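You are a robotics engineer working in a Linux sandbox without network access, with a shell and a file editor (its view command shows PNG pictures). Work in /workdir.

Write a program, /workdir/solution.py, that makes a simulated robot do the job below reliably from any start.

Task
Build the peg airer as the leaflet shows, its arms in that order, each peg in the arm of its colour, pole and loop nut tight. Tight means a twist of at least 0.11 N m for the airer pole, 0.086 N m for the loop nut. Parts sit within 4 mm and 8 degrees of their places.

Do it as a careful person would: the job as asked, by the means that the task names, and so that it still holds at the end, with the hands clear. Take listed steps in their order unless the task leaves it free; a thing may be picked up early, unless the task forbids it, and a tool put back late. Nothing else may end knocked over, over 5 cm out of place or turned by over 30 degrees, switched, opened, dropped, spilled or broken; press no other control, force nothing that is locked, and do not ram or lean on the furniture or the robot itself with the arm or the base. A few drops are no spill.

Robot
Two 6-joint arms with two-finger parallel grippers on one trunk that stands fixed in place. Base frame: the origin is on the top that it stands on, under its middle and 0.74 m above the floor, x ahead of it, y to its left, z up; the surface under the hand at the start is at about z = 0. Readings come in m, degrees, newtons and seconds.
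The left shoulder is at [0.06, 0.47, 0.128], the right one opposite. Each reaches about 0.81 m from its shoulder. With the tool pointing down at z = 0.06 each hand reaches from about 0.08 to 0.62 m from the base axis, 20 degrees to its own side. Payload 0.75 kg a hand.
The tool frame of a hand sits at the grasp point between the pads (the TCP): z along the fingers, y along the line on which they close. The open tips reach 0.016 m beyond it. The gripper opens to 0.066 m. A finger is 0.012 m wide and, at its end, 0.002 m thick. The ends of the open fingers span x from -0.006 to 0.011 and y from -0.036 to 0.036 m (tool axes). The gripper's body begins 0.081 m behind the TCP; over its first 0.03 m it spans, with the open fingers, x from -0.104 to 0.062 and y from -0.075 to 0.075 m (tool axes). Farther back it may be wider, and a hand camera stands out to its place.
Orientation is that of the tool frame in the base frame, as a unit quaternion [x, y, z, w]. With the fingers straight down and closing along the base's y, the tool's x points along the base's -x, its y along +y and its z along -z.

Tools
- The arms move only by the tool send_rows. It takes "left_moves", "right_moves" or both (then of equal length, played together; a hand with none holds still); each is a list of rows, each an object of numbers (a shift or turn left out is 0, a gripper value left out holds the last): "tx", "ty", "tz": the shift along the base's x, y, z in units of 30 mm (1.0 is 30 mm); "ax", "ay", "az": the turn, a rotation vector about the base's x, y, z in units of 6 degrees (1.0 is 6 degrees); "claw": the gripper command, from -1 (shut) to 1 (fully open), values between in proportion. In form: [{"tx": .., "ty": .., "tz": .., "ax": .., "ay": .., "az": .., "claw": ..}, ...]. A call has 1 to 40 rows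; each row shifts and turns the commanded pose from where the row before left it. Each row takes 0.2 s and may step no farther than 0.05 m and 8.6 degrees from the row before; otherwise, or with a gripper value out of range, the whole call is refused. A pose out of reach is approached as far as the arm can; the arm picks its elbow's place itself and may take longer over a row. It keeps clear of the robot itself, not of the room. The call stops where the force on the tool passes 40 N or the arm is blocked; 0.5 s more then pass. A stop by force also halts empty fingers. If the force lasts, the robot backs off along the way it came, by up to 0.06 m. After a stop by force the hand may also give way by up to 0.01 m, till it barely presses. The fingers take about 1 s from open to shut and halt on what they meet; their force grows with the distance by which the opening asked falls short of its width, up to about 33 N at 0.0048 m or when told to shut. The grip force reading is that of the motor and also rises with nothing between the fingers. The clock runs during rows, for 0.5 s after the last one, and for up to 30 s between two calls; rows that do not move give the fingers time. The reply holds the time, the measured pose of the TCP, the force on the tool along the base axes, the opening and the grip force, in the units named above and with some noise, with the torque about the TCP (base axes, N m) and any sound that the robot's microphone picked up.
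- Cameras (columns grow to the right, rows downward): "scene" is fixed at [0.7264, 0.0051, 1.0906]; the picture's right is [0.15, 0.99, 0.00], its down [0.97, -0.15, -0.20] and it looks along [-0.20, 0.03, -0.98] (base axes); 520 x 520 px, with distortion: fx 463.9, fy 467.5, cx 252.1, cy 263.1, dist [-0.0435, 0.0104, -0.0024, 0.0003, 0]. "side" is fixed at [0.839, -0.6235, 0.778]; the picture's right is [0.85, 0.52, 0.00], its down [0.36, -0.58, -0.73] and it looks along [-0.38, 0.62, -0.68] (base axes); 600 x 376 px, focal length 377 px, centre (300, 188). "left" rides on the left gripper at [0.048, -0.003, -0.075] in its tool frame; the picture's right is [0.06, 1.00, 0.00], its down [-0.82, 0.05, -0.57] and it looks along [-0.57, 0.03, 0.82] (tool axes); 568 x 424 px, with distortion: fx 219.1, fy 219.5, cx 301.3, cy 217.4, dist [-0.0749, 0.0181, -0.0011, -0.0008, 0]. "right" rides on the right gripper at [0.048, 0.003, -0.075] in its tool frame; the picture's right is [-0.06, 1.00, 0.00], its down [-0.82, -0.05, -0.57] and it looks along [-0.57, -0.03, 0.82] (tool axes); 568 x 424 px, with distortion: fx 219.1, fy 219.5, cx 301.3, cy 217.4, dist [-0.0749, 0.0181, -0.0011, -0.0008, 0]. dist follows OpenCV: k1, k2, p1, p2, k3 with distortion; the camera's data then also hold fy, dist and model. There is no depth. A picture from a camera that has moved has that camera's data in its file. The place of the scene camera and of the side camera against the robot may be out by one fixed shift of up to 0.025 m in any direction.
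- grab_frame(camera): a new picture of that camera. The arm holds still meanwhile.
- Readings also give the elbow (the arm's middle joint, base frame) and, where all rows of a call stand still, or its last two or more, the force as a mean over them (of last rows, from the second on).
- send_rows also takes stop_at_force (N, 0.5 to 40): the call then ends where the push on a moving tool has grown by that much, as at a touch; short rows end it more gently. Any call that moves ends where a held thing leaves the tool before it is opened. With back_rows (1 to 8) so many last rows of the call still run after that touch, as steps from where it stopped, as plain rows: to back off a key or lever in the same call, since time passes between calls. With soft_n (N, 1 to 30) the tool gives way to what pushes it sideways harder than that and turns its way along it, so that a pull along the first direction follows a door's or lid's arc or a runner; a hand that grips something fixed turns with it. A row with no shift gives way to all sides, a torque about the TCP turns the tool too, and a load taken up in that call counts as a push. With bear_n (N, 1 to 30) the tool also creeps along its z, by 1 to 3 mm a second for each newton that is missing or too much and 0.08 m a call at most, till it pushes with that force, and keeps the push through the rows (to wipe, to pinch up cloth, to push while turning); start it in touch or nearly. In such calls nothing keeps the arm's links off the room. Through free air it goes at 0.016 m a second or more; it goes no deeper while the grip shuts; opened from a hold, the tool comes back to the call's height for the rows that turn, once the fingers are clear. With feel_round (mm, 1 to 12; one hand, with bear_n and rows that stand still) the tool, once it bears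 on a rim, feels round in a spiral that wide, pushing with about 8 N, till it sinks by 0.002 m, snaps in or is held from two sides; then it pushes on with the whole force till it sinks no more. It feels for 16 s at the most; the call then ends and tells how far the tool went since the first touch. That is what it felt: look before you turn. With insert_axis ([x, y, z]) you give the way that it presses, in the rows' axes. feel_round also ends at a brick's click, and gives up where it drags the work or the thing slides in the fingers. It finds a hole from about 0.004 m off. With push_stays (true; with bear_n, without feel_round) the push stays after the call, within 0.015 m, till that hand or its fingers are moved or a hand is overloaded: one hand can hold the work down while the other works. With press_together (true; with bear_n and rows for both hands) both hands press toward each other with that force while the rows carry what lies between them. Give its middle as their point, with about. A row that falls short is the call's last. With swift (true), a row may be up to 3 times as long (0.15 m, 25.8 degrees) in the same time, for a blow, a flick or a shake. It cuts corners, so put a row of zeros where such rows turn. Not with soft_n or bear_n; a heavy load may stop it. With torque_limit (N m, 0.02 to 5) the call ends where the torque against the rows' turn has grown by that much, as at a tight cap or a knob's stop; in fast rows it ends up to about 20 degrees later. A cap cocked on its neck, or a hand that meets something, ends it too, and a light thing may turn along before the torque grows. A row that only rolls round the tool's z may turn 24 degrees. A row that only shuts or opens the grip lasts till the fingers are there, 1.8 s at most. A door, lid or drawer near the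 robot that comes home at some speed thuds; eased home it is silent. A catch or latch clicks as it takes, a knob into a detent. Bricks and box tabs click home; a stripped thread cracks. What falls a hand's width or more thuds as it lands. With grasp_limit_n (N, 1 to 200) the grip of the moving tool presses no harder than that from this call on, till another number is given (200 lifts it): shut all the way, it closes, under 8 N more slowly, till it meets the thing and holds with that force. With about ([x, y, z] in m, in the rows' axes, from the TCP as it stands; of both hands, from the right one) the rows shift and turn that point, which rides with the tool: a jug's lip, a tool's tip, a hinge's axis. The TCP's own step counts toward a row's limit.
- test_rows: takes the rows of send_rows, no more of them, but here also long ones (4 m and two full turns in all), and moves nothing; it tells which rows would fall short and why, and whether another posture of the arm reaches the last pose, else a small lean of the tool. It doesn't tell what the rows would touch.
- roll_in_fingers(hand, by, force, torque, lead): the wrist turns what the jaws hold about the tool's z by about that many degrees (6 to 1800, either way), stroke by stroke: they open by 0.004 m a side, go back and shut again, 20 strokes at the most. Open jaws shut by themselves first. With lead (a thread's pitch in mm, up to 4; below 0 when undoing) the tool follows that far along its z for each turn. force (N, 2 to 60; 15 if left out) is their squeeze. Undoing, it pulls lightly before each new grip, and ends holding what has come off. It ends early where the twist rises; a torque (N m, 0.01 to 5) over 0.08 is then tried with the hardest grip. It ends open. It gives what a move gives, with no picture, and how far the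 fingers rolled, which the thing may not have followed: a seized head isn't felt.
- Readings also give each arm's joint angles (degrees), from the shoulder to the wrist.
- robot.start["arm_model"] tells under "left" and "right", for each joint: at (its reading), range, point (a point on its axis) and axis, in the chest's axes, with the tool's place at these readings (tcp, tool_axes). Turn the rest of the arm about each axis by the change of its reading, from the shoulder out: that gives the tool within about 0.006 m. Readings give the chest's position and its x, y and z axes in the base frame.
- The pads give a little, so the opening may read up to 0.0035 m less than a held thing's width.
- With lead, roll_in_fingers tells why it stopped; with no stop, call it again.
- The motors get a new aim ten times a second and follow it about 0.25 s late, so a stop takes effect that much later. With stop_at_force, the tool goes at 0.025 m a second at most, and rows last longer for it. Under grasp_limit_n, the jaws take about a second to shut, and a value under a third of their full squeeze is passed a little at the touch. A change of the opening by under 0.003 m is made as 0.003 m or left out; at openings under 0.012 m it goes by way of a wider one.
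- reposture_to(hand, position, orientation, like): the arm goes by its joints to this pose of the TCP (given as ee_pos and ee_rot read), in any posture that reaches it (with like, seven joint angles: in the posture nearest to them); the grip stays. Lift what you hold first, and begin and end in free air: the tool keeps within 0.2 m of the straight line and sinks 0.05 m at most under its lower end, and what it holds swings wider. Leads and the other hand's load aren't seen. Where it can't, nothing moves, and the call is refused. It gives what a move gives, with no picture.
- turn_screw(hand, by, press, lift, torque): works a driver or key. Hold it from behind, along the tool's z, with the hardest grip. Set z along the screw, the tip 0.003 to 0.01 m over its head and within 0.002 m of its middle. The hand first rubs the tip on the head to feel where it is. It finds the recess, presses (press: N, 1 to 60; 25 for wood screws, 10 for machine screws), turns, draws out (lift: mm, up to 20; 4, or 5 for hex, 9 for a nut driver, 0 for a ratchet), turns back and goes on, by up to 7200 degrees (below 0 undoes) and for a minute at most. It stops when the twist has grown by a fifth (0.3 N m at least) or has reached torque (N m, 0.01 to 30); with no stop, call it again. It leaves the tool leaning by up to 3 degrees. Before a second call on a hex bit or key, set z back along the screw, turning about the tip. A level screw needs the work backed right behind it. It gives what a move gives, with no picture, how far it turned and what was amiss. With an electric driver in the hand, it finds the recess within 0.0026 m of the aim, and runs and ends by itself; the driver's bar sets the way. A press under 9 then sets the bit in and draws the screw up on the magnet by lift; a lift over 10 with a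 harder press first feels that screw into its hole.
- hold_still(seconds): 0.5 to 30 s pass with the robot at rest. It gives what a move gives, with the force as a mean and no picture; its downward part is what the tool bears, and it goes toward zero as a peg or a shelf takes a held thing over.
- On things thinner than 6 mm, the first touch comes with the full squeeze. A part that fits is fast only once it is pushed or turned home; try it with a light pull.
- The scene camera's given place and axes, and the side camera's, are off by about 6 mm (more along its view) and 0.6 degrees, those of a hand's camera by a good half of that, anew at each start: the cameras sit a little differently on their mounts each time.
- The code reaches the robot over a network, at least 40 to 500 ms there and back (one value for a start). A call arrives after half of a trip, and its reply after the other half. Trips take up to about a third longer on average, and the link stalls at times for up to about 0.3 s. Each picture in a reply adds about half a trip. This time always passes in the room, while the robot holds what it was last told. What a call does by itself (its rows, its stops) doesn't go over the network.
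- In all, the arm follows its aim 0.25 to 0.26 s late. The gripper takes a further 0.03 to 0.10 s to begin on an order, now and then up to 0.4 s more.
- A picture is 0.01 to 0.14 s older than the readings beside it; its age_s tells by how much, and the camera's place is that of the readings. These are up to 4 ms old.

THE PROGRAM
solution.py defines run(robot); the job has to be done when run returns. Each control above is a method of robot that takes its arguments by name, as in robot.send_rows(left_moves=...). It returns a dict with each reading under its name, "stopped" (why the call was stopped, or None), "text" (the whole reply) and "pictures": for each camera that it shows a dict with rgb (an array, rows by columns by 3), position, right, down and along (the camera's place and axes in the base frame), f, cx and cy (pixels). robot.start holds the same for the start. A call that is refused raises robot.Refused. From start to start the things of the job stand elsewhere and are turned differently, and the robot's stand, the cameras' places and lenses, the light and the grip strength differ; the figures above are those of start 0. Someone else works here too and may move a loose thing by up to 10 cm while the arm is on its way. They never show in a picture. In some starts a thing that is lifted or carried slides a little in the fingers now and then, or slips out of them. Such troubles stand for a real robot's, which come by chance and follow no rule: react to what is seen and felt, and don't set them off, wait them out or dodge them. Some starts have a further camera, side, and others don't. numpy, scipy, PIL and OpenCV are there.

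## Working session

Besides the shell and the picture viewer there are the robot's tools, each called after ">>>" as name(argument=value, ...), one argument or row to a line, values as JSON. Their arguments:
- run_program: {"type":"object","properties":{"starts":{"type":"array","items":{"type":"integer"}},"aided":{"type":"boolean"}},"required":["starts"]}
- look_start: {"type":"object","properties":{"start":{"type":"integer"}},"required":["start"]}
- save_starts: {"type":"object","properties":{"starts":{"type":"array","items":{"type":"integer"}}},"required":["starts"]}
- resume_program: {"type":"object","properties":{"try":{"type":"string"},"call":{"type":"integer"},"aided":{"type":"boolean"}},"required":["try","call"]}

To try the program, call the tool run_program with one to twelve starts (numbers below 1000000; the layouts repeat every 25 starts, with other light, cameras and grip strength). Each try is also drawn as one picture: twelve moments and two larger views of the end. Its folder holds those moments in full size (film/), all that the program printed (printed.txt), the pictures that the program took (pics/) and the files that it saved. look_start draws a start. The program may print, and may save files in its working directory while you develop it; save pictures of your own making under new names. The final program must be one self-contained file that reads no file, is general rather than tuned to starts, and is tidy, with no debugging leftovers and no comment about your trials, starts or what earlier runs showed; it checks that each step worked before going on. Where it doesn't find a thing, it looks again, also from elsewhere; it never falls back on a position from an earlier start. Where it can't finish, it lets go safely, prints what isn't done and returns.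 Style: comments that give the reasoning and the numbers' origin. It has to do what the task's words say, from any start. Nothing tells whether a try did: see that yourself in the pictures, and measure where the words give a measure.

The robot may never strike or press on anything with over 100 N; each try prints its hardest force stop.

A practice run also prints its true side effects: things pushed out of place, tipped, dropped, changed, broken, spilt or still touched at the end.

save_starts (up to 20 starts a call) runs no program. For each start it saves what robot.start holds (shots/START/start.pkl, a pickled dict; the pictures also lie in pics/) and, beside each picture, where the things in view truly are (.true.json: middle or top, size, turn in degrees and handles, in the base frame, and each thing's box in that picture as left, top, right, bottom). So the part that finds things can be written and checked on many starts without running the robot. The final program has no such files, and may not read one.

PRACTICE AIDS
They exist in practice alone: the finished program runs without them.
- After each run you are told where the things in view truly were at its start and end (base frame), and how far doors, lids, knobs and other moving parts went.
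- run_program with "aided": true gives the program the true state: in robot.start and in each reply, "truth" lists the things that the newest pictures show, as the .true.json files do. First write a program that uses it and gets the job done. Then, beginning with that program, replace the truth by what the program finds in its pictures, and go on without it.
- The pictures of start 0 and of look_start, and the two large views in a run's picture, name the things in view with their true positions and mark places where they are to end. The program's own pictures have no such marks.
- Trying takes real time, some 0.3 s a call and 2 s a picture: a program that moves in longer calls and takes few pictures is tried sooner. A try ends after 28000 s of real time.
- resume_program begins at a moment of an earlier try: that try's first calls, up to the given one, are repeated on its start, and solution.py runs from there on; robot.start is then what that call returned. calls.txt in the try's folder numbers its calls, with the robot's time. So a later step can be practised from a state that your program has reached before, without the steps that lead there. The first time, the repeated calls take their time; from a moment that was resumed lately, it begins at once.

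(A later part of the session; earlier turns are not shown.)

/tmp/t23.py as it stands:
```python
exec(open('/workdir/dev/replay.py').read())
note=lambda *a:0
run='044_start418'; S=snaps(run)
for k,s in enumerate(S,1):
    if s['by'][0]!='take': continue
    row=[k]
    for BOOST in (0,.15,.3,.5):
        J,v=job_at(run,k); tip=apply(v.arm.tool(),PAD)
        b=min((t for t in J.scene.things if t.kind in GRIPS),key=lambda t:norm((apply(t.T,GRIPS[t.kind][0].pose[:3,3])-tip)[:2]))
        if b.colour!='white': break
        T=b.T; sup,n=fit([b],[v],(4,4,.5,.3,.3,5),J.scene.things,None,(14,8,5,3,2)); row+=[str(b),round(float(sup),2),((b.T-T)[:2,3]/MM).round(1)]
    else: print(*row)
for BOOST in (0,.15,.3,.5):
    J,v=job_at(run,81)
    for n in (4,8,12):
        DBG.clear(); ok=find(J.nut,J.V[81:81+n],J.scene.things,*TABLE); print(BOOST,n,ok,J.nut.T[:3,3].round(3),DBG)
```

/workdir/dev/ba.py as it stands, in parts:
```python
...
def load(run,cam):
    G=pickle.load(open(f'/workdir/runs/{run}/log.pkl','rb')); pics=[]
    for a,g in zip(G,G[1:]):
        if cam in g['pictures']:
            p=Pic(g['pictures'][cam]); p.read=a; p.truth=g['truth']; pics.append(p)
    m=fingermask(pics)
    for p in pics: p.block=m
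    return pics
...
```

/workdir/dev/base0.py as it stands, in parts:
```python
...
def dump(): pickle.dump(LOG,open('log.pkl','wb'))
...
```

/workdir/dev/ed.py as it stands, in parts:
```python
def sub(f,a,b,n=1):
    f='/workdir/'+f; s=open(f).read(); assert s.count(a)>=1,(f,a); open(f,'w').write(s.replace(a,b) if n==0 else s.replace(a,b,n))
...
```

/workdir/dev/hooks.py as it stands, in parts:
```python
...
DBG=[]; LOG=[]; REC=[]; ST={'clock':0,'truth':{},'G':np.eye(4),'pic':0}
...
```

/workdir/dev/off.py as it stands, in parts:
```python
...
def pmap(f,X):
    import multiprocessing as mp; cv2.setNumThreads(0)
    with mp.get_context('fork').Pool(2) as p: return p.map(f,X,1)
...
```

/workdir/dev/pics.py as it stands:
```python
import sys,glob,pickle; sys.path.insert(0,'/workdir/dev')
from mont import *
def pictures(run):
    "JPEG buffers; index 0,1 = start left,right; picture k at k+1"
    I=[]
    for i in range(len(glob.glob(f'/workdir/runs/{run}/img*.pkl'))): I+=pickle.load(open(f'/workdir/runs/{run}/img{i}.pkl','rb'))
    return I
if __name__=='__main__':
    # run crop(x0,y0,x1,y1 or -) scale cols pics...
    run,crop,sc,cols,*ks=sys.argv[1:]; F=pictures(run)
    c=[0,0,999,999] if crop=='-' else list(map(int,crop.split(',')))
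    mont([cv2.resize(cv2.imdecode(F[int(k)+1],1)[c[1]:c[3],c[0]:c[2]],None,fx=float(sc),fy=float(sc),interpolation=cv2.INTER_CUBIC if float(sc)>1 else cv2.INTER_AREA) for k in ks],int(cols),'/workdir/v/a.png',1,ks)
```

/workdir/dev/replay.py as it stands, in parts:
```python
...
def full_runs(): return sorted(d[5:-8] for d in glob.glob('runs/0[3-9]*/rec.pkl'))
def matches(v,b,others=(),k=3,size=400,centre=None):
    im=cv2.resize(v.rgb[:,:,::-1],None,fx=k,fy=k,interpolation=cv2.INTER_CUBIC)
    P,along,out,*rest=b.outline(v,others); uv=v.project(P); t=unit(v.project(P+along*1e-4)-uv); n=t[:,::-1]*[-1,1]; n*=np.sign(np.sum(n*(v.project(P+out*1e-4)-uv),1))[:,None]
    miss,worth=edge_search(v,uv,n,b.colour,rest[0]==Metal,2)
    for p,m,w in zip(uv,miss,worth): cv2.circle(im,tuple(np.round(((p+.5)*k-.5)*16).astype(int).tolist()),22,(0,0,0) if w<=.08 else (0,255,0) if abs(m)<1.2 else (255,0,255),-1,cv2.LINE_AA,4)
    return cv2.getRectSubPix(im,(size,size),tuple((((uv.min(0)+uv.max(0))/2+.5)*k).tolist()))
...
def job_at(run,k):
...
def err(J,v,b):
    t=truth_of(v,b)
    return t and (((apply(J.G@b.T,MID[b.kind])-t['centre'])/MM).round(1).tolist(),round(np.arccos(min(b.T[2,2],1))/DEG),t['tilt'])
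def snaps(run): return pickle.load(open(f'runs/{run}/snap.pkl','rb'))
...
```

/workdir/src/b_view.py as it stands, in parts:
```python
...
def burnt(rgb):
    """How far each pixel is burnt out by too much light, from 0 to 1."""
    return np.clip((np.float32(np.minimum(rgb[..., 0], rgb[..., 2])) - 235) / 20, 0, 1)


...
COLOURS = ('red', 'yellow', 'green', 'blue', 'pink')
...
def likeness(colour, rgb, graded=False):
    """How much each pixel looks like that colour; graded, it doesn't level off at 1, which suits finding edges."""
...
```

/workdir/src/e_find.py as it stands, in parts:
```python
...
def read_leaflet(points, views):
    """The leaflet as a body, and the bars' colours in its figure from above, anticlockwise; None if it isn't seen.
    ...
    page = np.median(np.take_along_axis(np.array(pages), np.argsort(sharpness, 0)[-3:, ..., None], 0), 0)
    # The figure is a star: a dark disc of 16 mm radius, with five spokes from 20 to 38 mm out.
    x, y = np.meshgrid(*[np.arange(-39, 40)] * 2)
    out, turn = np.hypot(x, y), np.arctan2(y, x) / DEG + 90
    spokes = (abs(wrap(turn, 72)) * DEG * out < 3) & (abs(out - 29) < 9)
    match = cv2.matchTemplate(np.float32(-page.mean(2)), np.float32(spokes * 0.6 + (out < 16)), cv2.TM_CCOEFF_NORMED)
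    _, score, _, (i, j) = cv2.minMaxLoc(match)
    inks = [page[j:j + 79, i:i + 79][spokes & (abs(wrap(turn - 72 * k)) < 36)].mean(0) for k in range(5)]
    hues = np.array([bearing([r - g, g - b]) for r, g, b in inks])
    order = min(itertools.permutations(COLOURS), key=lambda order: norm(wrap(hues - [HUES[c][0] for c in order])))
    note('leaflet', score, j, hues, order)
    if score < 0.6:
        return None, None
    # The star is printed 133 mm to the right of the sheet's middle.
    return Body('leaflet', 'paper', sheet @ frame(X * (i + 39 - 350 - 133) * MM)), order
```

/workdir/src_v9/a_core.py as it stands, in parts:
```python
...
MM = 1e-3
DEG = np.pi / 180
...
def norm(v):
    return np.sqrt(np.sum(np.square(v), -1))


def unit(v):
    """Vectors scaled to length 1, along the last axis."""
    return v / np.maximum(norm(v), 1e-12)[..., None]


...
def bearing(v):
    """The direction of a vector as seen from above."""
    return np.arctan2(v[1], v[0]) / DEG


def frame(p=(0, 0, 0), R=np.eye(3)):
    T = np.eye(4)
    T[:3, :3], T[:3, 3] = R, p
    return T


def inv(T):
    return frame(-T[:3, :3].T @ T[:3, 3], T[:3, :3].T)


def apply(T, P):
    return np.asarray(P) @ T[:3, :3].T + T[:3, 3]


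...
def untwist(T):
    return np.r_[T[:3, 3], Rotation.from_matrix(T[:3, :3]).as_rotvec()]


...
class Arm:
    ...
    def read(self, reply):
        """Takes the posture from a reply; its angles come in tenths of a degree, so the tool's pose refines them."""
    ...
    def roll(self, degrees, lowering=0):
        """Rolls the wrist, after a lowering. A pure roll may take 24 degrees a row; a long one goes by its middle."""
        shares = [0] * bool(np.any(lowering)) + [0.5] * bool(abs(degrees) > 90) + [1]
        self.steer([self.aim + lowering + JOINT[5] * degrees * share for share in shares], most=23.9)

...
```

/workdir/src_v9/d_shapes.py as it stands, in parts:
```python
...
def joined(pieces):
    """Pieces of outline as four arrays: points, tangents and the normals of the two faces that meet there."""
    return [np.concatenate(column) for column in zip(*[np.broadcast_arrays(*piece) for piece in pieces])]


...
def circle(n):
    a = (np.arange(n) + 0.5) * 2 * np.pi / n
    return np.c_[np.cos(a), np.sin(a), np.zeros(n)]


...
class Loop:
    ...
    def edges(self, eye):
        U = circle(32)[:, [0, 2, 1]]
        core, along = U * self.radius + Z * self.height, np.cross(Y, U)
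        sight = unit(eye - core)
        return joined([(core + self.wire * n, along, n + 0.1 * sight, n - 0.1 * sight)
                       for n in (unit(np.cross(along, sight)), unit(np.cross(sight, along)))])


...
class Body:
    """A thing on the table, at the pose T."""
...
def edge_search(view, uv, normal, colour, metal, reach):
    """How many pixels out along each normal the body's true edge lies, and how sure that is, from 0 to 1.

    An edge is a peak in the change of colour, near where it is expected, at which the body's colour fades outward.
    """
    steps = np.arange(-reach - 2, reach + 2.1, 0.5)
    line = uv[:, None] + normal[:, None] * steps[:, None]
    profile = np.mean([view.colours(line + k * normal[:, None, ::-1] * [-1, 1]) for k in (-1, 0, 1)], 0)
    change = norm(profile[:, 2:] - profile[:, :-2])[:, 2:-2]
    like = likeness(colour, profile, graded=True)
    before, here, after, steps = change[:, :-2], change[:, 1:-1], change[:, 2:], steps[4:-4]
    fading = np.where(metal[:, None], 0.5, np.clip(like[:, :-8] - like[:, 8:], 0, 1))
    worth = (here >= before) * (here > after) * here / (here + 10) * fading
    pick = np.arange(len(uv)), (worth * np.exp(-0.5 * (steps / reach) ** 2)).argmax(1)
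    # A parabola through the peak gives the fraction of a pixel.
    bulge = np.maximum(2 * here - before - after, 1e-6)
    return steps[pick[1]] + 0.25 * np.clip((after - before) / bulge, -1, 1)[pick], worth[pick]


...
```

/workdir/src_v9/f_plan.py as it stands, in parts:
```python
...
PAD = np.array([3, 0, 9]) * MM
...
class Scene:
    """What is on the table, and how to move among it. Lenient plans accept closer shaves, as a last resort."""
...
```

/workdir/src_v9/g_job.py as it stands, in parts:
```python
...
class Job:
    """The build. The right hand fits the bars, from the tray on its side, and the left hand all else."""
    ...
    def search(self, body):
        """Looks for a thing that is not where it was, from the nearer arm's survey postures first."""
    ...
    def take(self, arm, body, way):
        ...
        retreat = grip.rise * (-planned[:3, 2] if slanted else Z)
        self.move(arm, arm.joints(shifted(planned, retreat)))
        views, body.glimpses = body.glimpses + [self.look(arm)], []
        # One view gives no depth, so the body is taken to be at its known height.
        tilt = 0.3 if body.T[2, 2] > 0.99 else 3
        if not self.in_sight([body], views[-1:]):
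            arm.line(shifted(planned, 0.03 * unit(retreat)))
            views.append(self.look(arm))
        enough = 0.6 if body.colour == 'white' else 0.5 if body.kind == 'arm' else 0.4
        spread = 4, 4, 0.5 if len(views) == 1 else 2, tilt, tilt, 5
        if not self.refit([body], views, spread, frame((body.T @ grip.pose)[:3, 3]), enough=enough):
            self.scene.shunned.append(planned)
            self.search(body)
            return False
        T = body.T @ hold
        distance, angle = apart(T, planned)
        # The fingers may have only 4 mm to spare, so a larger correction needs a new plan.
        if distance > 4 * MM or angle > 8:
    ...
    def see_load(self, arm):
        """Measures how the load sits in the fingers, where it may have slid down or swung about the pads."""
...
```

View /workdir/v/a.png

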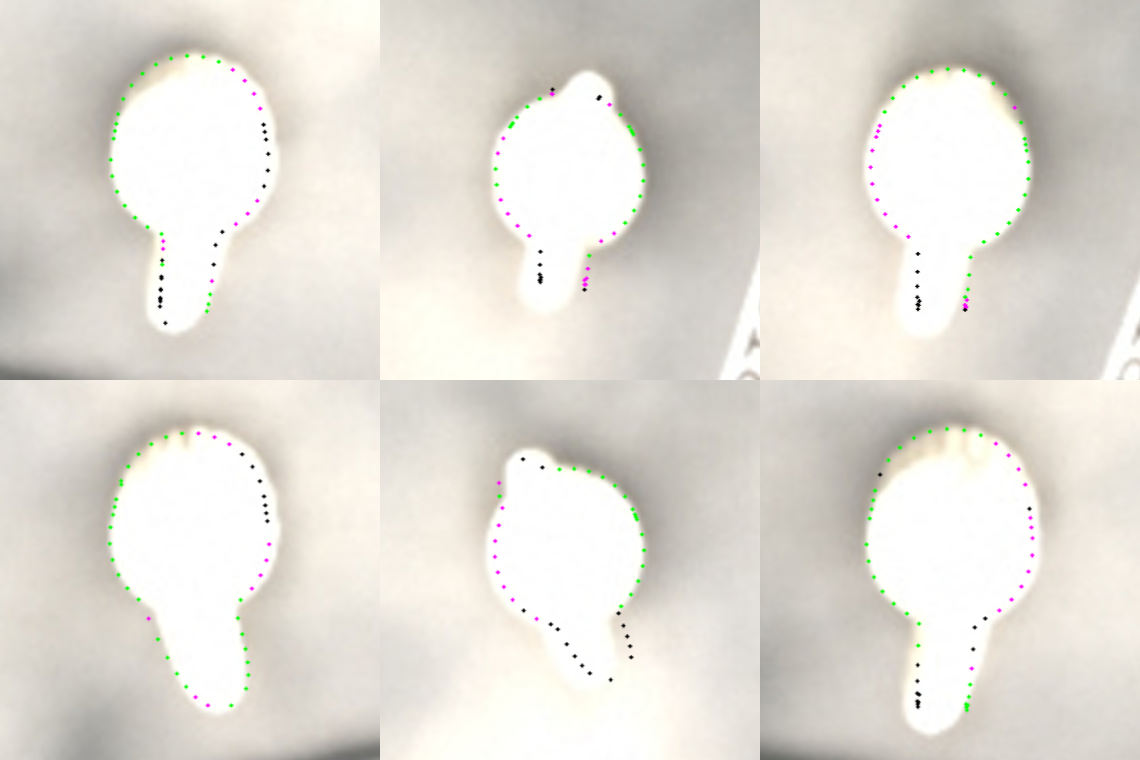

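```bash
cd /workdir && cat > /tmp/e6.py <<'EOF'
exec(open('/workdir/dev/ed.py').read())
sub(D,"""    return steps[pick[1]] + 0.25 * np.clip((after - before) / bulge, -1, 1)[pick], worth[pick]
""","""    # A face that is burnt out spreads over its edge by up to a pixel, the more so the brighter its background.
    bloom = BLOOM * burnt(profile[:, :-8][pick]) * (profile[:, 8:][pick].mean(1) / 255) ** 2
    return steps[pick[1]] + 0.25 * np.clip((after - before) / bulge, -1, 1)[pick] - bloom, worth[pick]
""")
EOF
python3 /tmp/e6.py; sed -i 's/for BOOST in (0,.15,.3,.5)/for BOOST,BLOOM in ((0,1.3),(.3,1),(.3,1.3),(.3,1.7))/' /tmp/t23.py; python3 /tmp/t23.py
```

```text
29 white pole 0.9 [-0.3  0. ] white pole 0.87 [-0.7 -0.1] white pole 0.9 [-0.3  0. ] white pole 0.92 [0.1 0.1]
36 white hub 0.93 [0.5 0.4] white hub 0.93 [0.5 0.5] white hub 0.93 [0.5 0.4] white hub 0.93 [0.5 0.4]
80 white nut 0.6 [-1.4  0.5] white nut 0.57 [-1.3  0.5] white nut 0.67 [-1.4  0.5] white nut 0.67 [-1.5  0.5]
105 white nut 0.55 [-1.8  0.2] white nut 0.58 [-1.8  0.5] white nut 0.57 [-1.8  0.4] white nut 0.57 [-1.8  0.3]
130 white nut 0.64 [-1.5  0.2] white nut 0.63 [-1.5  0.2] white nut 0.63 [-1.5  0.2] white nut 0.64 [-1.6  0.2]
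155 white nut 0.7 [-1.5 -0. ] white nut 0.62 [-1.3  0.2] white nut 0.7 [-1.5  0.1] white nut 0.7 [-1.6  0. ]
180 white nut 0.52 [-1.6 -0.4] white nut 0.51 [-1.5 -0.3] white nut 0.55 [-1.6 -0.3] white nut 0.55 [-1.7 -0.2]
205 white nut 0.55 [-1.5  0. ] white nut 0.58 [-1.4  0.1] white nut 0.6 [-1.5  0.1] white nut 0.62 [-1.6  0.1]
0 4 False [0.582 0.381 0.005] [(0.41, 0.45), (0.39, 0.04), (0.37, 0.07), (0.32, 0.01), (0.32, 0.21), (0.3, 0.19)]
0 8 True [0.58  0.381 0.005] [(0.37, 0.79), (0.32, 0.18), (0.31, 0.14)]
0 12 True [0.58  0.381 0.005] [(0.37, 0.79), (0.32, 0.19), (0.31, 0.15)]
0.3 4 True [0.58  0.381 0.005] [(0.54, 0.78), (0.46, 0.41), (0.46, 0.08), (0.4, 0.16), (0.39, 0.16), (0.38, 0.31)]
0.3 8 True [0.579 0.381 0.005] [(0.55, 0.79), (0.4, 0.22), (0.38, 0.2)]
0.3 12 True [0.579 0.381 0.005] [(0.55, 0.8), (0.4, 0.21), (0.38, 0.19)]
0.3 4 True [0.58  0.381 0.005] [(0.54, 0.84), (0.46, 0.45), (0.46, 0.07)]
0.3 8 True [0.579 0.381 0.005] [(0.55, 0.83), (0.4, 0.2), (0.38, 0.21)]
0.3 12 True [0.579 0.381 0.005] [(0.55, 0.83), (0.4, 0.23), (0.38, 0.19)]
0.3 4 True [0.58  0.381 0.005] [(0.54, 0.85), (0.46, 0.5), (0.46, 0.07)]
0.3 8 True [0.58  0.381 0.005] [(0.55, 0.86), (0.4, 0.23), (0.38, 0.17)]
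0.3 12 True [0.58  0.381 0.005] [(0.55, 0.85), (0.4, 0.18), (0.38, 0.18)]
```

```bash
cd /workdir && cat > /tmp/e7.py <<'EOF'
exec(open('/workdir/dev/ed.py').read())
sub(D,"BLOOM *","1.4 *")
sub(D,"by up to a pixel, the more","by about a pixel, the more")
sub(B,"BOOST *","0.3 *")
sub(G,"""        enough = 0.6 if body.colour == 'white' else 0.5 if body.kind == 'arm' else 0.4
""","""        # A poor fit leads to a search; once that has borne the place out, less is asked of the next one.
        enough = 0.6 if body.colour == 'white' else 0.5 if body.kind == 'arm' else 0.4
        enough = max(enough - 0.08 * len(self.scene.shunned), 0.38)
""")
sub(E,"""    hues = np.array""","""    DBG.append(inks)
    hues = np.array""")
EOF
python3 /tmp/e7.py; cat >> dev/replay.py <<'EOF'
def relight(v,k,cast=(1,1,1),blur=0):
    lin=(v.rgb/255.)**2.2
    if blur: lin=cv2.GaussianBlur(lin,(0,0),blur)
    v.rgb=np.uint8(np.clip(lin*k*np.array(cast),0,1)**(1/2.2)*255+.5)
    dark=v.rgb[(v.clear==0)&(v.rgb.max(2)<110)&(v.rgb.max(2)>20)].mean(0)
    v.gain=np.float32((dark.mean()*np.array([1.04,1,.98])/dark)**.85); v.smooth=cv2.GaussianBlur(v.rgb,(0,0),.6)
EOF
cat > /tmp/t25.py <<'EOF'
exec(open('/workdir/dev/replay.py').read())
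import copy
note=lambda *a:0
def one(run):
    J,v=job_at(run,25); P=apply(J.leaflet.T,np.c_[np.random.uniform(-.2,.2,200),np.random.uniform(.04,.3,200),np.zeros(200)]); out=[]
    for k,c in ((1,(1,1,1)),(1.7,(1.15,1,.85)),(1.7,(.87,1,1.15))):
        V=[copy.copy(w) for w in J.V[1:25]]
        if k!=1:
            for w in V: relight(w,k,c)
        DBG.clear(); r=read_leaflet(P,V); out.append((np.array(DBG[0]),r[1]))
    return run,out
R=pmap(one,[r for r in full_runs() if r[:3] in('043','044')]); pickle.dump(R,open('/tmp/inks.pkl','wb'))
for run,o in R: print(run,[x[1]==COLOURS for x in o],(-np.diff(o[0][0],axis=1)).round(2).ravel())
EOF
time python3 /tmp/t25.py
```

```text
043_start301 [True, True, True] [ 0.11  0.    0.05  0.13 -0.08  0.07 -0.04 -0.08  0.11 -0.03]
043_start302 [True, True, True] [ 0.2  -0.    0.05  0.19 -0.14  0.11 -0.07 -0.12  0.15 -0.06]
043_start303 [True, True, True] [ 0.16  0.    0.05  0.18 -0.1   0.1  -0.04 -0.09  0.12 -0.03]
043_start307 [True, True, True] [ 0.22  0.04  0.07  0.22 -0.11  0.14 -0.05 -0.11  0.16 -0.03]
043_start308 [True, True, True] [ 0.23  0.02  0.06  0.23 -0.16  0.16 -0.06 -0.11  0.14 -0.03]
043_start309 [True, True, True] [ 0.11  0.01  0.05  0.13 -0.08  0.08 -0.03 -0.07  0.11 -0.02]
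043_start310 [True, True, True] [ 0.18  0.02  0.06  0.2  -0.11  0.12 -0.04 -0.08  0.15 -0.02]
043_start311 [True, True, True] [ 0.24  0.01  0.05  0.25 -0.15  0.14 -0.08 -0.12  0.15 -0.04]
043_start313 [True, True, True] [ 0.17  0.    0.05  0.17 -0.1   0.09 -0.05 -0.1   0.14 -0.04]
043_start319 [True, True, True] [ 0.15  0.02  0.07  0.14 -0.08  0.1  -0.02 -0.06  0.12 -0.01]
043_start320 [True, True, True] [ 0.16  0.02  0.07  0.16 -0.06  0.09 -0.05 -0.12  0.17 -0.02]
043_start321 [True, True, True] [ 0.15  0.02  0.05  0.18 -0.1   0.11 -0.05 -0.09  0.13 -0.03]
044_start400 [True, True, True] [ 0.15  0.02  0.05  0.15 -0.09  0.11 -0.03 -0.06  0.12 -0.02]
044_start404 [True, True, True] [ 0.27 -0.    0.07  0.23 -0.14  0.13 -0.06 -0.13  0.16 -0.05]
044_start405 [True, True, True] [ 0.1  -0.    0.04  0.11 -0.07  0.06 -0.02 -0.06  0.1  -0.03]
044_start406 [True, True, True] [ 0.2   0.01  0.06  0.19 -0.11  0.12 -0.06 -0.11  0.15 -0.03]
044_start412 [True, True, True] [ 0.18  0.02  0.06  0.18 -0.1   0.11 -0.03 -0.08  0.15 -0.03]
044_start414 [True, True, True] [ 0.28  0.05  0.08  0.27 -0.14  0.17 -0.06 -0.1   0.17 -0.02]
044_start415 [True, True, True] [ 0.16  0.03  0.05  0.16 -0.09  0.1  -0.04 -0.07  0.14 -0.03]
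044_start416 [True, True, True] [ 0.14  0.01  0.05  0.17 -0.11  0.1  -0.05 -0.09  0.12 -0.03]
044_start417 [True, True, True] [ 0.26  0.03  0.07  0.22 -0.1   0.13 -0.04 -0.09  0.16 -0.03]
044_start418 [True, False, True] [ 0.07 -0.   -0.01  0.09 -0.08  0.05 -0.04 -0.06  0.05 -0.02]
044_start422 [True, True, True] [ 0.2   0.02  0.07  0.19 -0.09  0.11 -0.04 -0.1   0.15 -0.03]
044_start423 [True, True, True] [ 0.11  0.03  0.05  0.14 -0.07  0.09 -0.02 -0.05  0.11 -0.02]
real	0m50.730s
user	1m37.609s
sys	0m1.349s
```

```bash
cd /workdir && cat > /tmp/e8.py <<'EOF'
exec(open('/workdir/dev/ed.py').read())
sub(E,"""    DBG.append(inks)
    hues = np.array([bearing([r - g, g - b]) for r, g, b in inks])
""","""    # The five inks average out to about grey, so taking their mean off removes any cast that is left.
    hues = np.array([bearing([r - g, g - b]) for r, g, b in inks - np.mean(inks, 0)])
""")
EOF
python3 /tmp/e8.py; python3 - <<'EOF'
import pickle,numpy as np
H=[]
for run,o in pickle.load(open('/tmp/inks.pkl','rb')):
    for inks,_ in o:
        d=-np.diff(inks-inks.mean(0),axis=1); H.append(np.degrees(np.arctan2(d[:,1],d[:,0])))
H=np.array(H); print(H.min(0).round(),H.max(0).round(),np.sort(H[:,0]-H[:,4]).round()[:6])
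EOF
```

```text
[ -16.   76.  144. -130.  -63.] [ 13. 119. 166. -83. -24.] [13. 17. 18. 20. 21. 22.]
```

```bash
cd /workdir && for r in 044_start406 044_start422; do echo == $r; grep -B7 -A1 "TROUBLE" runs/$r/log.txt | cut -c1-210; done
```

```text
== 044_start406
899 c536 p83 grip white nut 24.3
906 c540 p84 refit white nut 0.29 [4, 2, -5] 40 [ 0.26 0.2 -0.16 0.01 0.31 -0.01]
906 c540 p84 refit white nut 0.29 [4, -6, -4, -3, -4, -7, -6, 2, -5, -5, -11, -12] 40 [ 0.26 0.2 -0.16 0.01 0.31 -0.01]
906 c540 p84 refit slate disc 0.49  30 [ 1.5 -0.3 0. -0. -0. 0. ]
909 c542 p85 refit white nut 0.46 [3, 4, -3] 40 [ 1.9 0.5 0.1 0.5 -11.3 0. ]
909 c542 p85 refit slate disc 0.49  60 [ 1.8 -0.6 0. -0. -0. 0. ]
909 c542 p85 line [-51.4 34.6 45. 4.2 95.3 -0.7] [-51.3 40.1 35.2 4.2 103.5 -0.7] None None
909 c542 p85 TROUBLE the left arm cannot follow a line
911 c544 p85 mount white nut
--
1404 c873 p118 bear right 16 [ 0.8 0.6 -12.8] [3.1, 2.8, 20.7]
1406 c874 p118 bear left 16 [ -0.4 0.6 -10. ] [-1.1, 2.7, 20.1]
1406 c874 p118 proud [-1.2 0.9] [0.0243, 0.0243]
1408 c875 p118 bear right 20 [ 0.9 0.4 -13.4] [6.0, 7.4, 27.1]
1410 c876 p118 bear left 20 [ -0.7 0.8 -11.1] [0.7, 1.4, 26.9]
1410 c876 p118 proud [-1.8 -0.2] [0.0243, 0.0243]
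1412 c877 p118 STOP stopped in row 4 (right hand): the force on the tool passed its limit at 40 N (the readings are from after the stop); the commanded pose is now the measured one 
1414 c879 p118 TROUBLE the right arm was stopped
1422 c885 p118 press blue peg red peg [4.2 4.1 4.2 inf] [35, 45]
--
1478 c912 p120 bear left 16 [ 0.3 -0.7 -2.1] [0.8, -1.1, 19.9]
1478 c912 p120 proud [-1.3 -0.8] [0.0243, 0.0243]
1480 c913 p120 bear right 20 [ -1.1 0.6 -13.5] [-0.7, -2.5, 22.9]
1482 c914 p120 bear left 20 [ 0.7 -0.3 -2.8] [-4.0, 4.2, 21.6]
1482 c914 p120 proud [-2.2 -1.4] [0.0246, 0.0243]
1484 c915 p120 bear right 19 [ -1.1 0.6 -13.3] [-5.3, -7.1, 18.5]
1486 c916 p120 STOP stopped in row 4 (left hand): the force on the tool passed its limit at 40 N (the readings are from after the stop); the commanded pose is now the measured one 
1487 c918 p120 TROUBLE the left arm was stopped
1496 c924 p120 press red peg green peg [4.1 4.3 4. inf] [45, 25]
== 044_start422
176 c90 p28 via pink peg [320. 361.9 7. ] 0.09 10.05 -80 0.03 0 False
209 c93 p29 refit pink peg 0.44  94 [ 4.4 2.3 0. -0.5 0.9 -6.8]
209 c93 p29 via pink peg [320. 361.9 7. ] 0.09 9.41 -64 0.03 0 False
241 c95 p30 refit pink peg 0.66  186 [ 1.3 1.5 -0.9 -6. 5.8 -0.8]
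241 c95 p30 via pink peg [320. 361.9 7. ] 0.09 9.88 -48 0.03 0 False
273 c97 p31 refit pink peg 0.63  190 [ 1.7 1.5 -0.1 -0.9 0.9 0.2]
279 c102 p31 settle 3 [-0.02 -0.99 0.54]
281 c103 p31 TROUBLE the fingers missed the pink peg
285 c106 p31 near red peg 170.43 False
--
1444 c867 p123 bear right 16 [ 0.6 1.7 -13. ] [3.1, 2.8, 19.6]
1446 c868 p123 bear left 16 [-0. 0.7 -2.1] [-2.6, 2.0, 23.5]
1446 c868 p123 proud [-1.4 0.3] [0.0244, 0.0242]
1448 c869 p123 bear right 20 [ 0.5 0.6 -13.4] [2.7, 2.1, 24.3]
1450 c870 p123 bear left 20 [ 0.1 0.8 -2.2] [-0.9, 3.0, 24.1]
1450 c870 p123 proud [-1.8 0.2] [0.0244, 0.0242]
1452 c871 p123 STOP stopped in row 6 (right hand): the force on the tool passed its limit at 40 N (the readings are from after the stop); the commanded pose is now the measured one 
1453 c873 p123 TROUBLE the right arm was stopped
1461 c879 p123 press blue peg red peg [4.2 4. 4.2 6.1] [25, 35]
```

```bash
cd /workdir && cat > /tmp/t26.py <<'EOF'
import glob,re,collections,numpy as np
C=collections.Counter()
for f in sorted(glob.glob('runs/04[1234]_*/log.txt')):
    seqs=[];
    for l in open(f):
        if ' press ' in l: seqs.append([])
        m=re.search(r'proud \[(.*?)\]',l)
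        if m: seqs[-1].append([float(x) for x in m[1].split()])
    for s in seqs:
        if not s: continue
        for h in np.array(s).T:
            d=-np.diff(h); k=np.flatnonzero(d>1.0); last=4*(k[-1]+2) if len(k) else 0; C[last]+=1
            if last>=20: print(f[5:17],h)
print(sorted(C.items()))
EOF
python3 /tmp/t26.py; cat > /tmp/t27.py <<'EOF'
exec(open('/workdir/dev/replay.py').read())
run=sys.argv[1]; I=[]
for k in map(int,sys.argv[2:]):
    J,v=job_at(run,k); b=v.arm.load
    try: J.see_load(v.arm)
    except Trouble as t: print(t)
    I.append(matches(v,b,J.scene.things,3,450))
cv2.imwrite('v/a.png',np.hstack(I))
EOF
python3 /tmp/t27.py 044_start406 84 85 86
```

```text
041_start129 [10.1  8.7  4.5 -0.5 -2. ]
041_start129 [ 1.1  0.6  0.5  0.1 -1.4 -1.6]
041_start130 [ 0.9  0.3  0.  -0.7 -2.5]
041_start137 [ 6.5 -0.2 -2.8 -2.9 -4. ]
041_start137 [ 7.4  6.4  4.1 -1.7 -4.5]
041_start148 [10.8  9.5  6.1 -0.8 -3.2]
042_start200 [ 7.2  5.2  1.2 -1.9 -3.3]
042_start210 [ 6.9  1.4 -1.9 -2.3 -1.9 -3.3]
042_start218 [ 5.4  2.8  1.7  0.8  0.3 -0.9]
042_start218 [ 9.2  6.7 -0.9 -1.5 -2.6 -2.5]
042_start218 [13.5 11.9  8.9  2.4  0.6 -0. ]
042_start218 [ 5.3   2.8   1.9   0.36 -0.65 -1.  ]
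042_start218 [ 2.1  1.1  0.6  0.4  0.2 -1.2]
042_start218 [-0.4 -1.2 -1.3 -1.7 -3.3 -2.9]
042_start220 [ 9.3  8.6  7.9  2.5 -1.4 -3.5]
042_start220 [11.3  9.6  1.7  0.8 -0.3 -0.9]
042_start224 [ 0.  -0.8 -1.3 -1.5 -3.3 -3.1]
043_start301 [-0.5 -0.5 -1.  -1.5 -2.8]
043_start301 [ 7.   6.4  2.3 -1.3 -3.1]
043_start302 [ 8.6  6.8  1.8 -1.4 -3.6]
043_start307 [11.   8.5 -0.  -0.6 -4.3]
043_start307 [ 9.1  7.3  1.4 -2.4 -3.2 -5. ]
043_start307 [11.4  4.8  0.3 -0.6 -1.1 -4.4]
043_start307 [ 1.4  0.5  0.4 -0.  -1.5 -4.9]
043_start311 [10.9 -0.1 -1.7 -1.8 -3.6 -3.7]
043_start311 [ 9.8   3.4  -0.49 -1.3  -1.4  -3.2 ]
043_start311 [ 8.6   1.2   0.25  0.3  -0.7  -2.1 ]
043_start319 [ 3.4  2.6 -0.7 -1.  -2.7]
043_start319 [11.    5.4  -0.1  -0.82 -1.6  -3.8 ]
043_start319 [ 0.68  0.5   0.2  -0.6  -0.7  -2.9 ]
043_start320 [ 1.3   0.39 -0.5  -0.8  -3.5 ]
043_start320 [ 8.3  1.4 -2.3 -2.5 -3.6]
043_start320 [11.6  6.7  0.6 -1.3 -3.8]
043_start321 [ 6.4  5.3  0.2 -1.6 -3.6]
043_start321 [ 9.5  5.8 -0.4 -1.7 -2.9]
044_start400 [11.2  8.8  1.9 -0.2 -0.3 -1.8]
044_start400 [ 9.6  8.2  3.4 -1.1 -1.4 -3.5]
044_start405 [10.4 10.   2.8 -1.7 -4.2 -4.1]
044_start405 [12.  11.1  4.8  1.2 -1.2 -2.3]
044_start405 [ 0.8  0.  -0.4 -1.7 -2.9]
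044_start406 [10.   7.6  2.   0.9 -0.2]
044_start414 [12.  11.   8.   0.5 -1.7 -4.3]
044_start416 [ 4.9  1.3  0.9  0.4 -1.5 -3.8]
044_start417 [ 9.6  8.5  5.2 -0.9 -2.1]
044_start417 [ 8.6  1.2 -0.4 -0.9 -2. ]
044_start422 [10.7   5.3  -0.44 -1.4  -2.   -4.2 ]
044_start422 [ 1.3   0.91  0.25  0.38 -1.5  -2.  ]
044_start423 [ 8.8  5.   0.6 -1.9 -3. ]
[(0, 46), (np.int64(8), 21), (np.int64(12), 78), (np.int64(16), 51), (np.int64(20), 31), (np.int64(24), 17)]
  refit white nut 0.44 [3, 3, -5] 40 [  1.87   0.44   0.15   0.47 -11.33  -0.  ]
  refit white nut 0.5 [2, 6, -3] 39 [  1.89   0.48   0.1    0.53 -11.27   0.  ]
  refit white nut 0.5 [11, -4, 7] 33 [-0.01  0.14 -0.31  0.32  0.06 -0.07]
```

View /workdir/v/a.png

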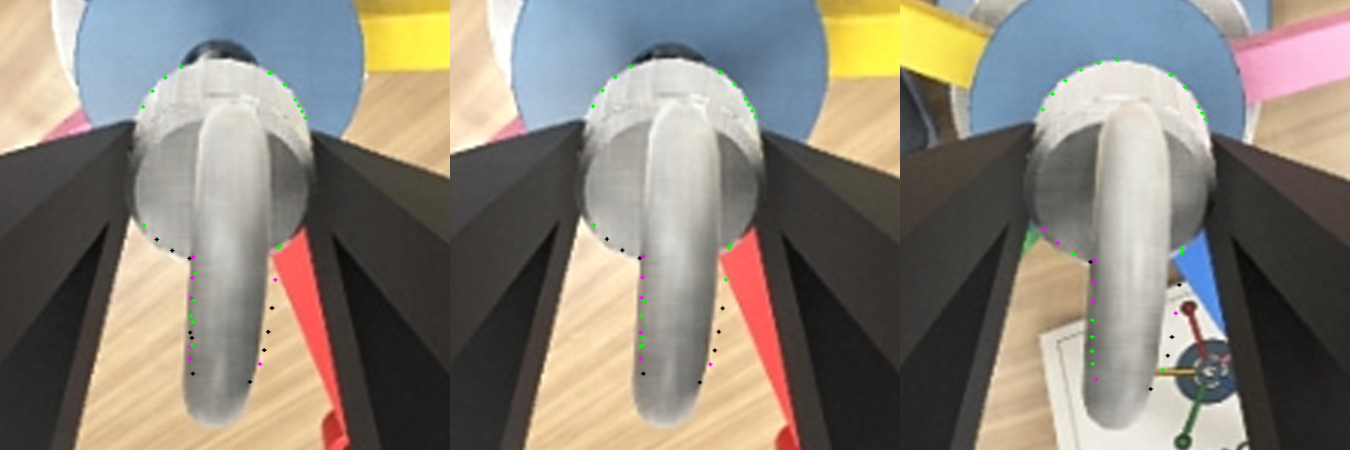

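```bash
cd /workdir && cat > /tmp/t28.py <<'EOF'
exec(open('/workdir/dev/replay.py').read())
import copy
note=lambda *a:0
def one(run):
    out=[]
    for k,s in enumerate(snaps(run),1):
        if s['by'][0]=='see_load' and s['load'] and s['load'].startswith('white'):
            J,v=job_at(run,k); w=copy.copy(v); a=copy.copy(v.arm); a.other=None; w.arm=a
            out.append((run,k,w,[(t.kind,t.colour,t.T) for t in J.scene.things],s['load'],J.G))
    return out
R=sum(pmap(one,[r for r in full_runs() if r[:3]>='040']),[]); pickle.dump(R,open('/tmp/white.pkl','wb')); print(len(R))
EOF
python3 /tmp/t28.py; cat > /tmp/t29.py <<'EOF'
exec(open('/workdir/dev/replay.py').read())
note=lambda *a:0
R=pickle.load(open('/tmp/white.pkl','rb'))
def one(i):
    global note_fit
    run,k,v,things,load,G=R[i]; J=Job.__new__(Job); J.scene=Scene(); J.scene.things=[Body(*t) for t in things]; a=v.arm
    b=a.load=next(t for t in J.scene.things if str(t)==load); J.look=lambda arm:v; sup=[]; g=a.gripped
    note_fit=lambda b,s,*x:sup.append(float(s))
    try: J.see_load(a)
    except Trouble: pass
    d=untwist(frame(-PAD)@a.held@inv(g)@frame(PAD))/np.repeat([MM,DEG],3); a.gripped=g
    return b.kind,run,k,sup[-1],d,err(J,v,b)
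O=pmap(one,range(len(R)))
for kind in ('pole','hub','nut'):
    o=[x for x in O if x[0]==kind]; E=np.array([x[5][0] for x in o if x[5]]); D=np.array([x[4] for x in o])
    print(kind,len(o),'support',np.percentile([x[3] for x in o],[0,10,50,90]).round(2),'err med',np.median(E,0),'p90',np.percentile(abs(E),90,axis=0),'d mean',D.mean(0).round(1),'sd',D.std(0).round(1))
    for x in o:
        if abs(x[4][4])>6 or norm(x[4][:3])>3.5: print('   ',x[1],x[2],round(x[3],2),x[4].round(1),x[5])
EOF
time python3 /tmp/t29.py
```

```text
396multiprocessing.pool.RemoteTraceback: 
"""
Traceback (most recent call last):
  File "/tmp/t29.py", line 12, in one
    return b.kind,run,k,sup[-1],d,err(J,v,b)
                                  ~~~^^^^^^^
  File "<string>", line 82, in err
AttributeError: 'Job' object has no attribute 'G'
"""

The above exception was the direct cause of the following exception:

Traceback (most recent call last):
  File "/tmp/t29.py", line 13, in <module>
    O=pmap(one,range(len(R)))
  File "<string>", line 26, in pmap
AttributeError: 'Job' object has no attribute 'G'

real	0m24.842s
user	0m48.167s
sys	0m0.358s
```

```bash
cd /workdir && sed -i 's/J.scene=Scene();/J.scene=Scene(); J.G=G;/' /tmp/t29.py && python3 /tmp/t29.py
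```

```text
pole 133 support [0.48 0.7  0.8  0.86] err med [-0.1 -0.4 -0.6] p90 [1.  0.9 4.8] d mean [-0.2  0.1  0.5  0.2 -0.7  0. ] sd [0.5 0.3 0.7 0.7 3.1 0.2]
    040_start164 28 0.49 [  0.4   0.1   0.7   0.2 -35.4   0.1] ([-19.3, -29.9, 51.5], 35, 36)
hub 134 support [0.56 0.7  0.91 0.93] err med [ 0.5 -0.4 -0.2] p90 [0.9  0.99 1.  ] d mean [-0.1  0.2 -0.  -0.1 -0.5 -0.1] sd [0.5 0.2 0.7 0.1 1.1 0.4]
    044_start405 47 0.91 [ 0.2  0.   3.9 -0.1  0.3 -0.1] None
    044_start405 48 0.83 [ 0.2 -0.   3.9 -0.2  0.2 -0.1] None
nut 129 support [0.21 0.28 0.43 0.64] err med [ 0.2 -0.6 -0.1] p90 [1.44 1.3  1.44] d mean [ 0.1  0.1 -0.1  0.  -0.4 -0. ] sd [0.9 0.2 0.6 0.2 2.4 0.1]
    040_start157 112 0.48 [-1.4  0.3 -0.5 -0.2 11.1 -0. ] ([-4.4, 1.6, 0.2], 11, 0)
    041_start129 102 0.54 [3.2 0.2 1.4 0.1 1.5 0.2] ([-0.6, -0.1, -0.2], 2, 0)
    041_start130 91 0.57 [  2.7  -0.    0.1  -0.  -10.2   0.1] ([-1.5, 1.1, -2.4], 11, 1)
    043_start309 82 0.55 [  1.2  -0.3   0.3  -0.1 -11.6  -0. ] None
    044_start405 104 0.62 [-6.2  0.1 -4.4  0.1 -2.5 -0. ] None
    044_start406 84 0.44 [  1.9   0.4   0.2   0.5 -11.3  -0. ] None
    044_start406 85 0.5 [  1.9   0.5   0.1   0.5 -11.3   0. ] None
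```

```bash
cd /workdir && cat > /tmp/e9.py <<'EOF'
exec(open('/workdir/dev/ed.py').read())
sub(D,"""        U = circle(32)[:, [0, 2, 1]]
        core, along = U * self.radius + Z * self.height, np.cross(Y, U)
        sight = unit(eye - core)
        return joined([(core + self.wire * n, along, n + 0.1 * sight, n - 0.1 * sight)
                       for n in (unit(np.cross(along, sight)), unit(np.cross(sight, along)))])
""","""        U = circle(720)[:, [0, 2, 1]]
        core, along = U * self.radius + Z * self.height, np.cross(Y, U)
        sight, pieces = unit(eye - core), []
        for n in unit(np.cross(along, sight)), unit(np.cross(sight, along)):
            # Seen edge on, the outline rounds each end within a few degrees of the ring; so it is sampled by length.
            P = core + self.wire * n
            _, k = np.unique(np.cumsum(norm(np.cross(P - np.roll(P, 1, 0), sight))) // (2 * MM), return_index=True)
            pieces.append([column[k] for column in (P, np.cross(n, sight), n + 0.1 * sight, n - 0.1 * sight)])
        return joined(pieces)
""")
EOF
python3 /tmp/e9.py; sed -i "s/^R=pickle.load(open('\/tmp\/white.pkl','rb'))/R=[r for r in pickle.load(open('\/tmp\/white.pkl','rb')) if r[4].split()[1] in sys.argv[1:]]/; s/for kind in ('pole','hub','nut')/for kind in sys.argv[1:]/" /tmp/t29.py; python3 /tmp/t29.py nut; cat > /tmp/e10.py <<'EOF'
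exec(open('/workdir/dev/ed.py').read())
sub(D,"""    like = likeness(colour, profile, graded=True)
""","""    # White in the hand's shadow may be darker than its background, and then shows by being grey.
    like = np.array([likeness(look, profile, graded=True) for look in (colour, 'grey')[:1 + (colour == 'white')]])
""")
sub(D,"np.clip(like[:, :-8] - like[:, 8:], 0, 1))","np.clip(like[..., :-8] - like[..., 8:], 0, 1).max(0))")
EOF
python3 /tmp/e10.py; python3 /tmp/t29.py nut pole hub; python3 /tmp/t27.py 044_start406 84 85 86
```

```text
nut 129 support [0.19 0.27 0.45 0.64] err med [ 0.3 -0.6 -0.2] p90 [1.08 1.34 1.52] d mean [ 0.1  0.1 -0.1  0.   0.3 -0. ] sd [0.9 0.2 0.7 0.2 4.5 0.1]
    041_start129 102 0.53 [3.2 0.1 1.4 0.  1.4 0.2] ([-0.6, -0.1, -0.2], 2, 0)
    041_start130 91 0.6 [  2.7  -0.    0.2   0.  -10.2   0.1] ([-1.5, 1.1, -2.5], 11, 1)
    043_start309 84 0.56 [-1.9  0.  -0.2  0.2  9.2  0.1] None
    044_start400 80 0.47 [ 1.7 -0.7  0.7 -0.4 47.  -0. ] None
    044_start405 104 0.73 [-6.2  0.1 -4.2  0.1 -2.8 -0. ] None
nut 129 support [0.36 0.6  0.78 0.87] err med [ 0.5 -0.8 -0.2] p90 [1.2  1.4  1.44] d mean [-0.   0.1 -0.1 -0.   0.1 -0. ] sd [0.9 0.2 0.9 0.3 2.3 0.3]
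    041_start129 102 0.64 [3.1 0.2 1.6 0.1 0.8 0.3] ([-0.7, -0.4, -0.3], 1, 0)
    043_start307 78 0.47 [  0.8   0.2  -1.1   0.  -11.8   0.1] None
    044_start400 81 0.84 [-0.6  0.7 -0.6  0.3 11.6 -0.1] None
    044_start400 82 0.84 [-0.6  0.7 -0.7  0.3 11.8 -0.1] None
    044_start405 104 0.73 [-6.2  0.1 -4.2  0.2 -2.7 -0.1] None
pole 133 support [0.48 0.74 0.82 0.88] err med [-0.1 -0.3 -0.7] p90 [0.9 0.9 4.8] d mean [-0.2  0.1  0.6  0.2 -0.7  0. ] sd [0.6 0.3 0.7 0.7 3.1 0.2]
    040_start164 28 0.73 [  0.5  -0.    0.7   0.2 -35.3   0.1] ([-19.3, -30.1, 51.6], 35, 36)
hub 134 support [0.56 0.7  0.91 0.93] err med [ 0.5 -0.4 -0.2] p90 [0.9  0.99 1.  ] d mean [-0.1  0.2 -0.  -0.1 -0.5 -0.1] sd [0.5 0.2 0.7 0.1 1.1 0.4]
    044_start405 47 0.87 [ 0.2 -0.   3.9 -0.1  0.3 -0.1] None
    044_start405 48 0.83 [ 0.2 -0.   3.9 -0.2  0.2 -0.1] None
  refit white nut 0.88  47 [ 0.35  0.18  0.69 -0.08 -1.55  0.31]
  refit white nut 0.88  44 [ 0.24  0.17  0.37 -0.08 -0.05  0.24]
  refit white nut 0.6 [18, 2, 5] 40 [-0.13  0.05 -0.47  0.39  1.4   0.17]
```

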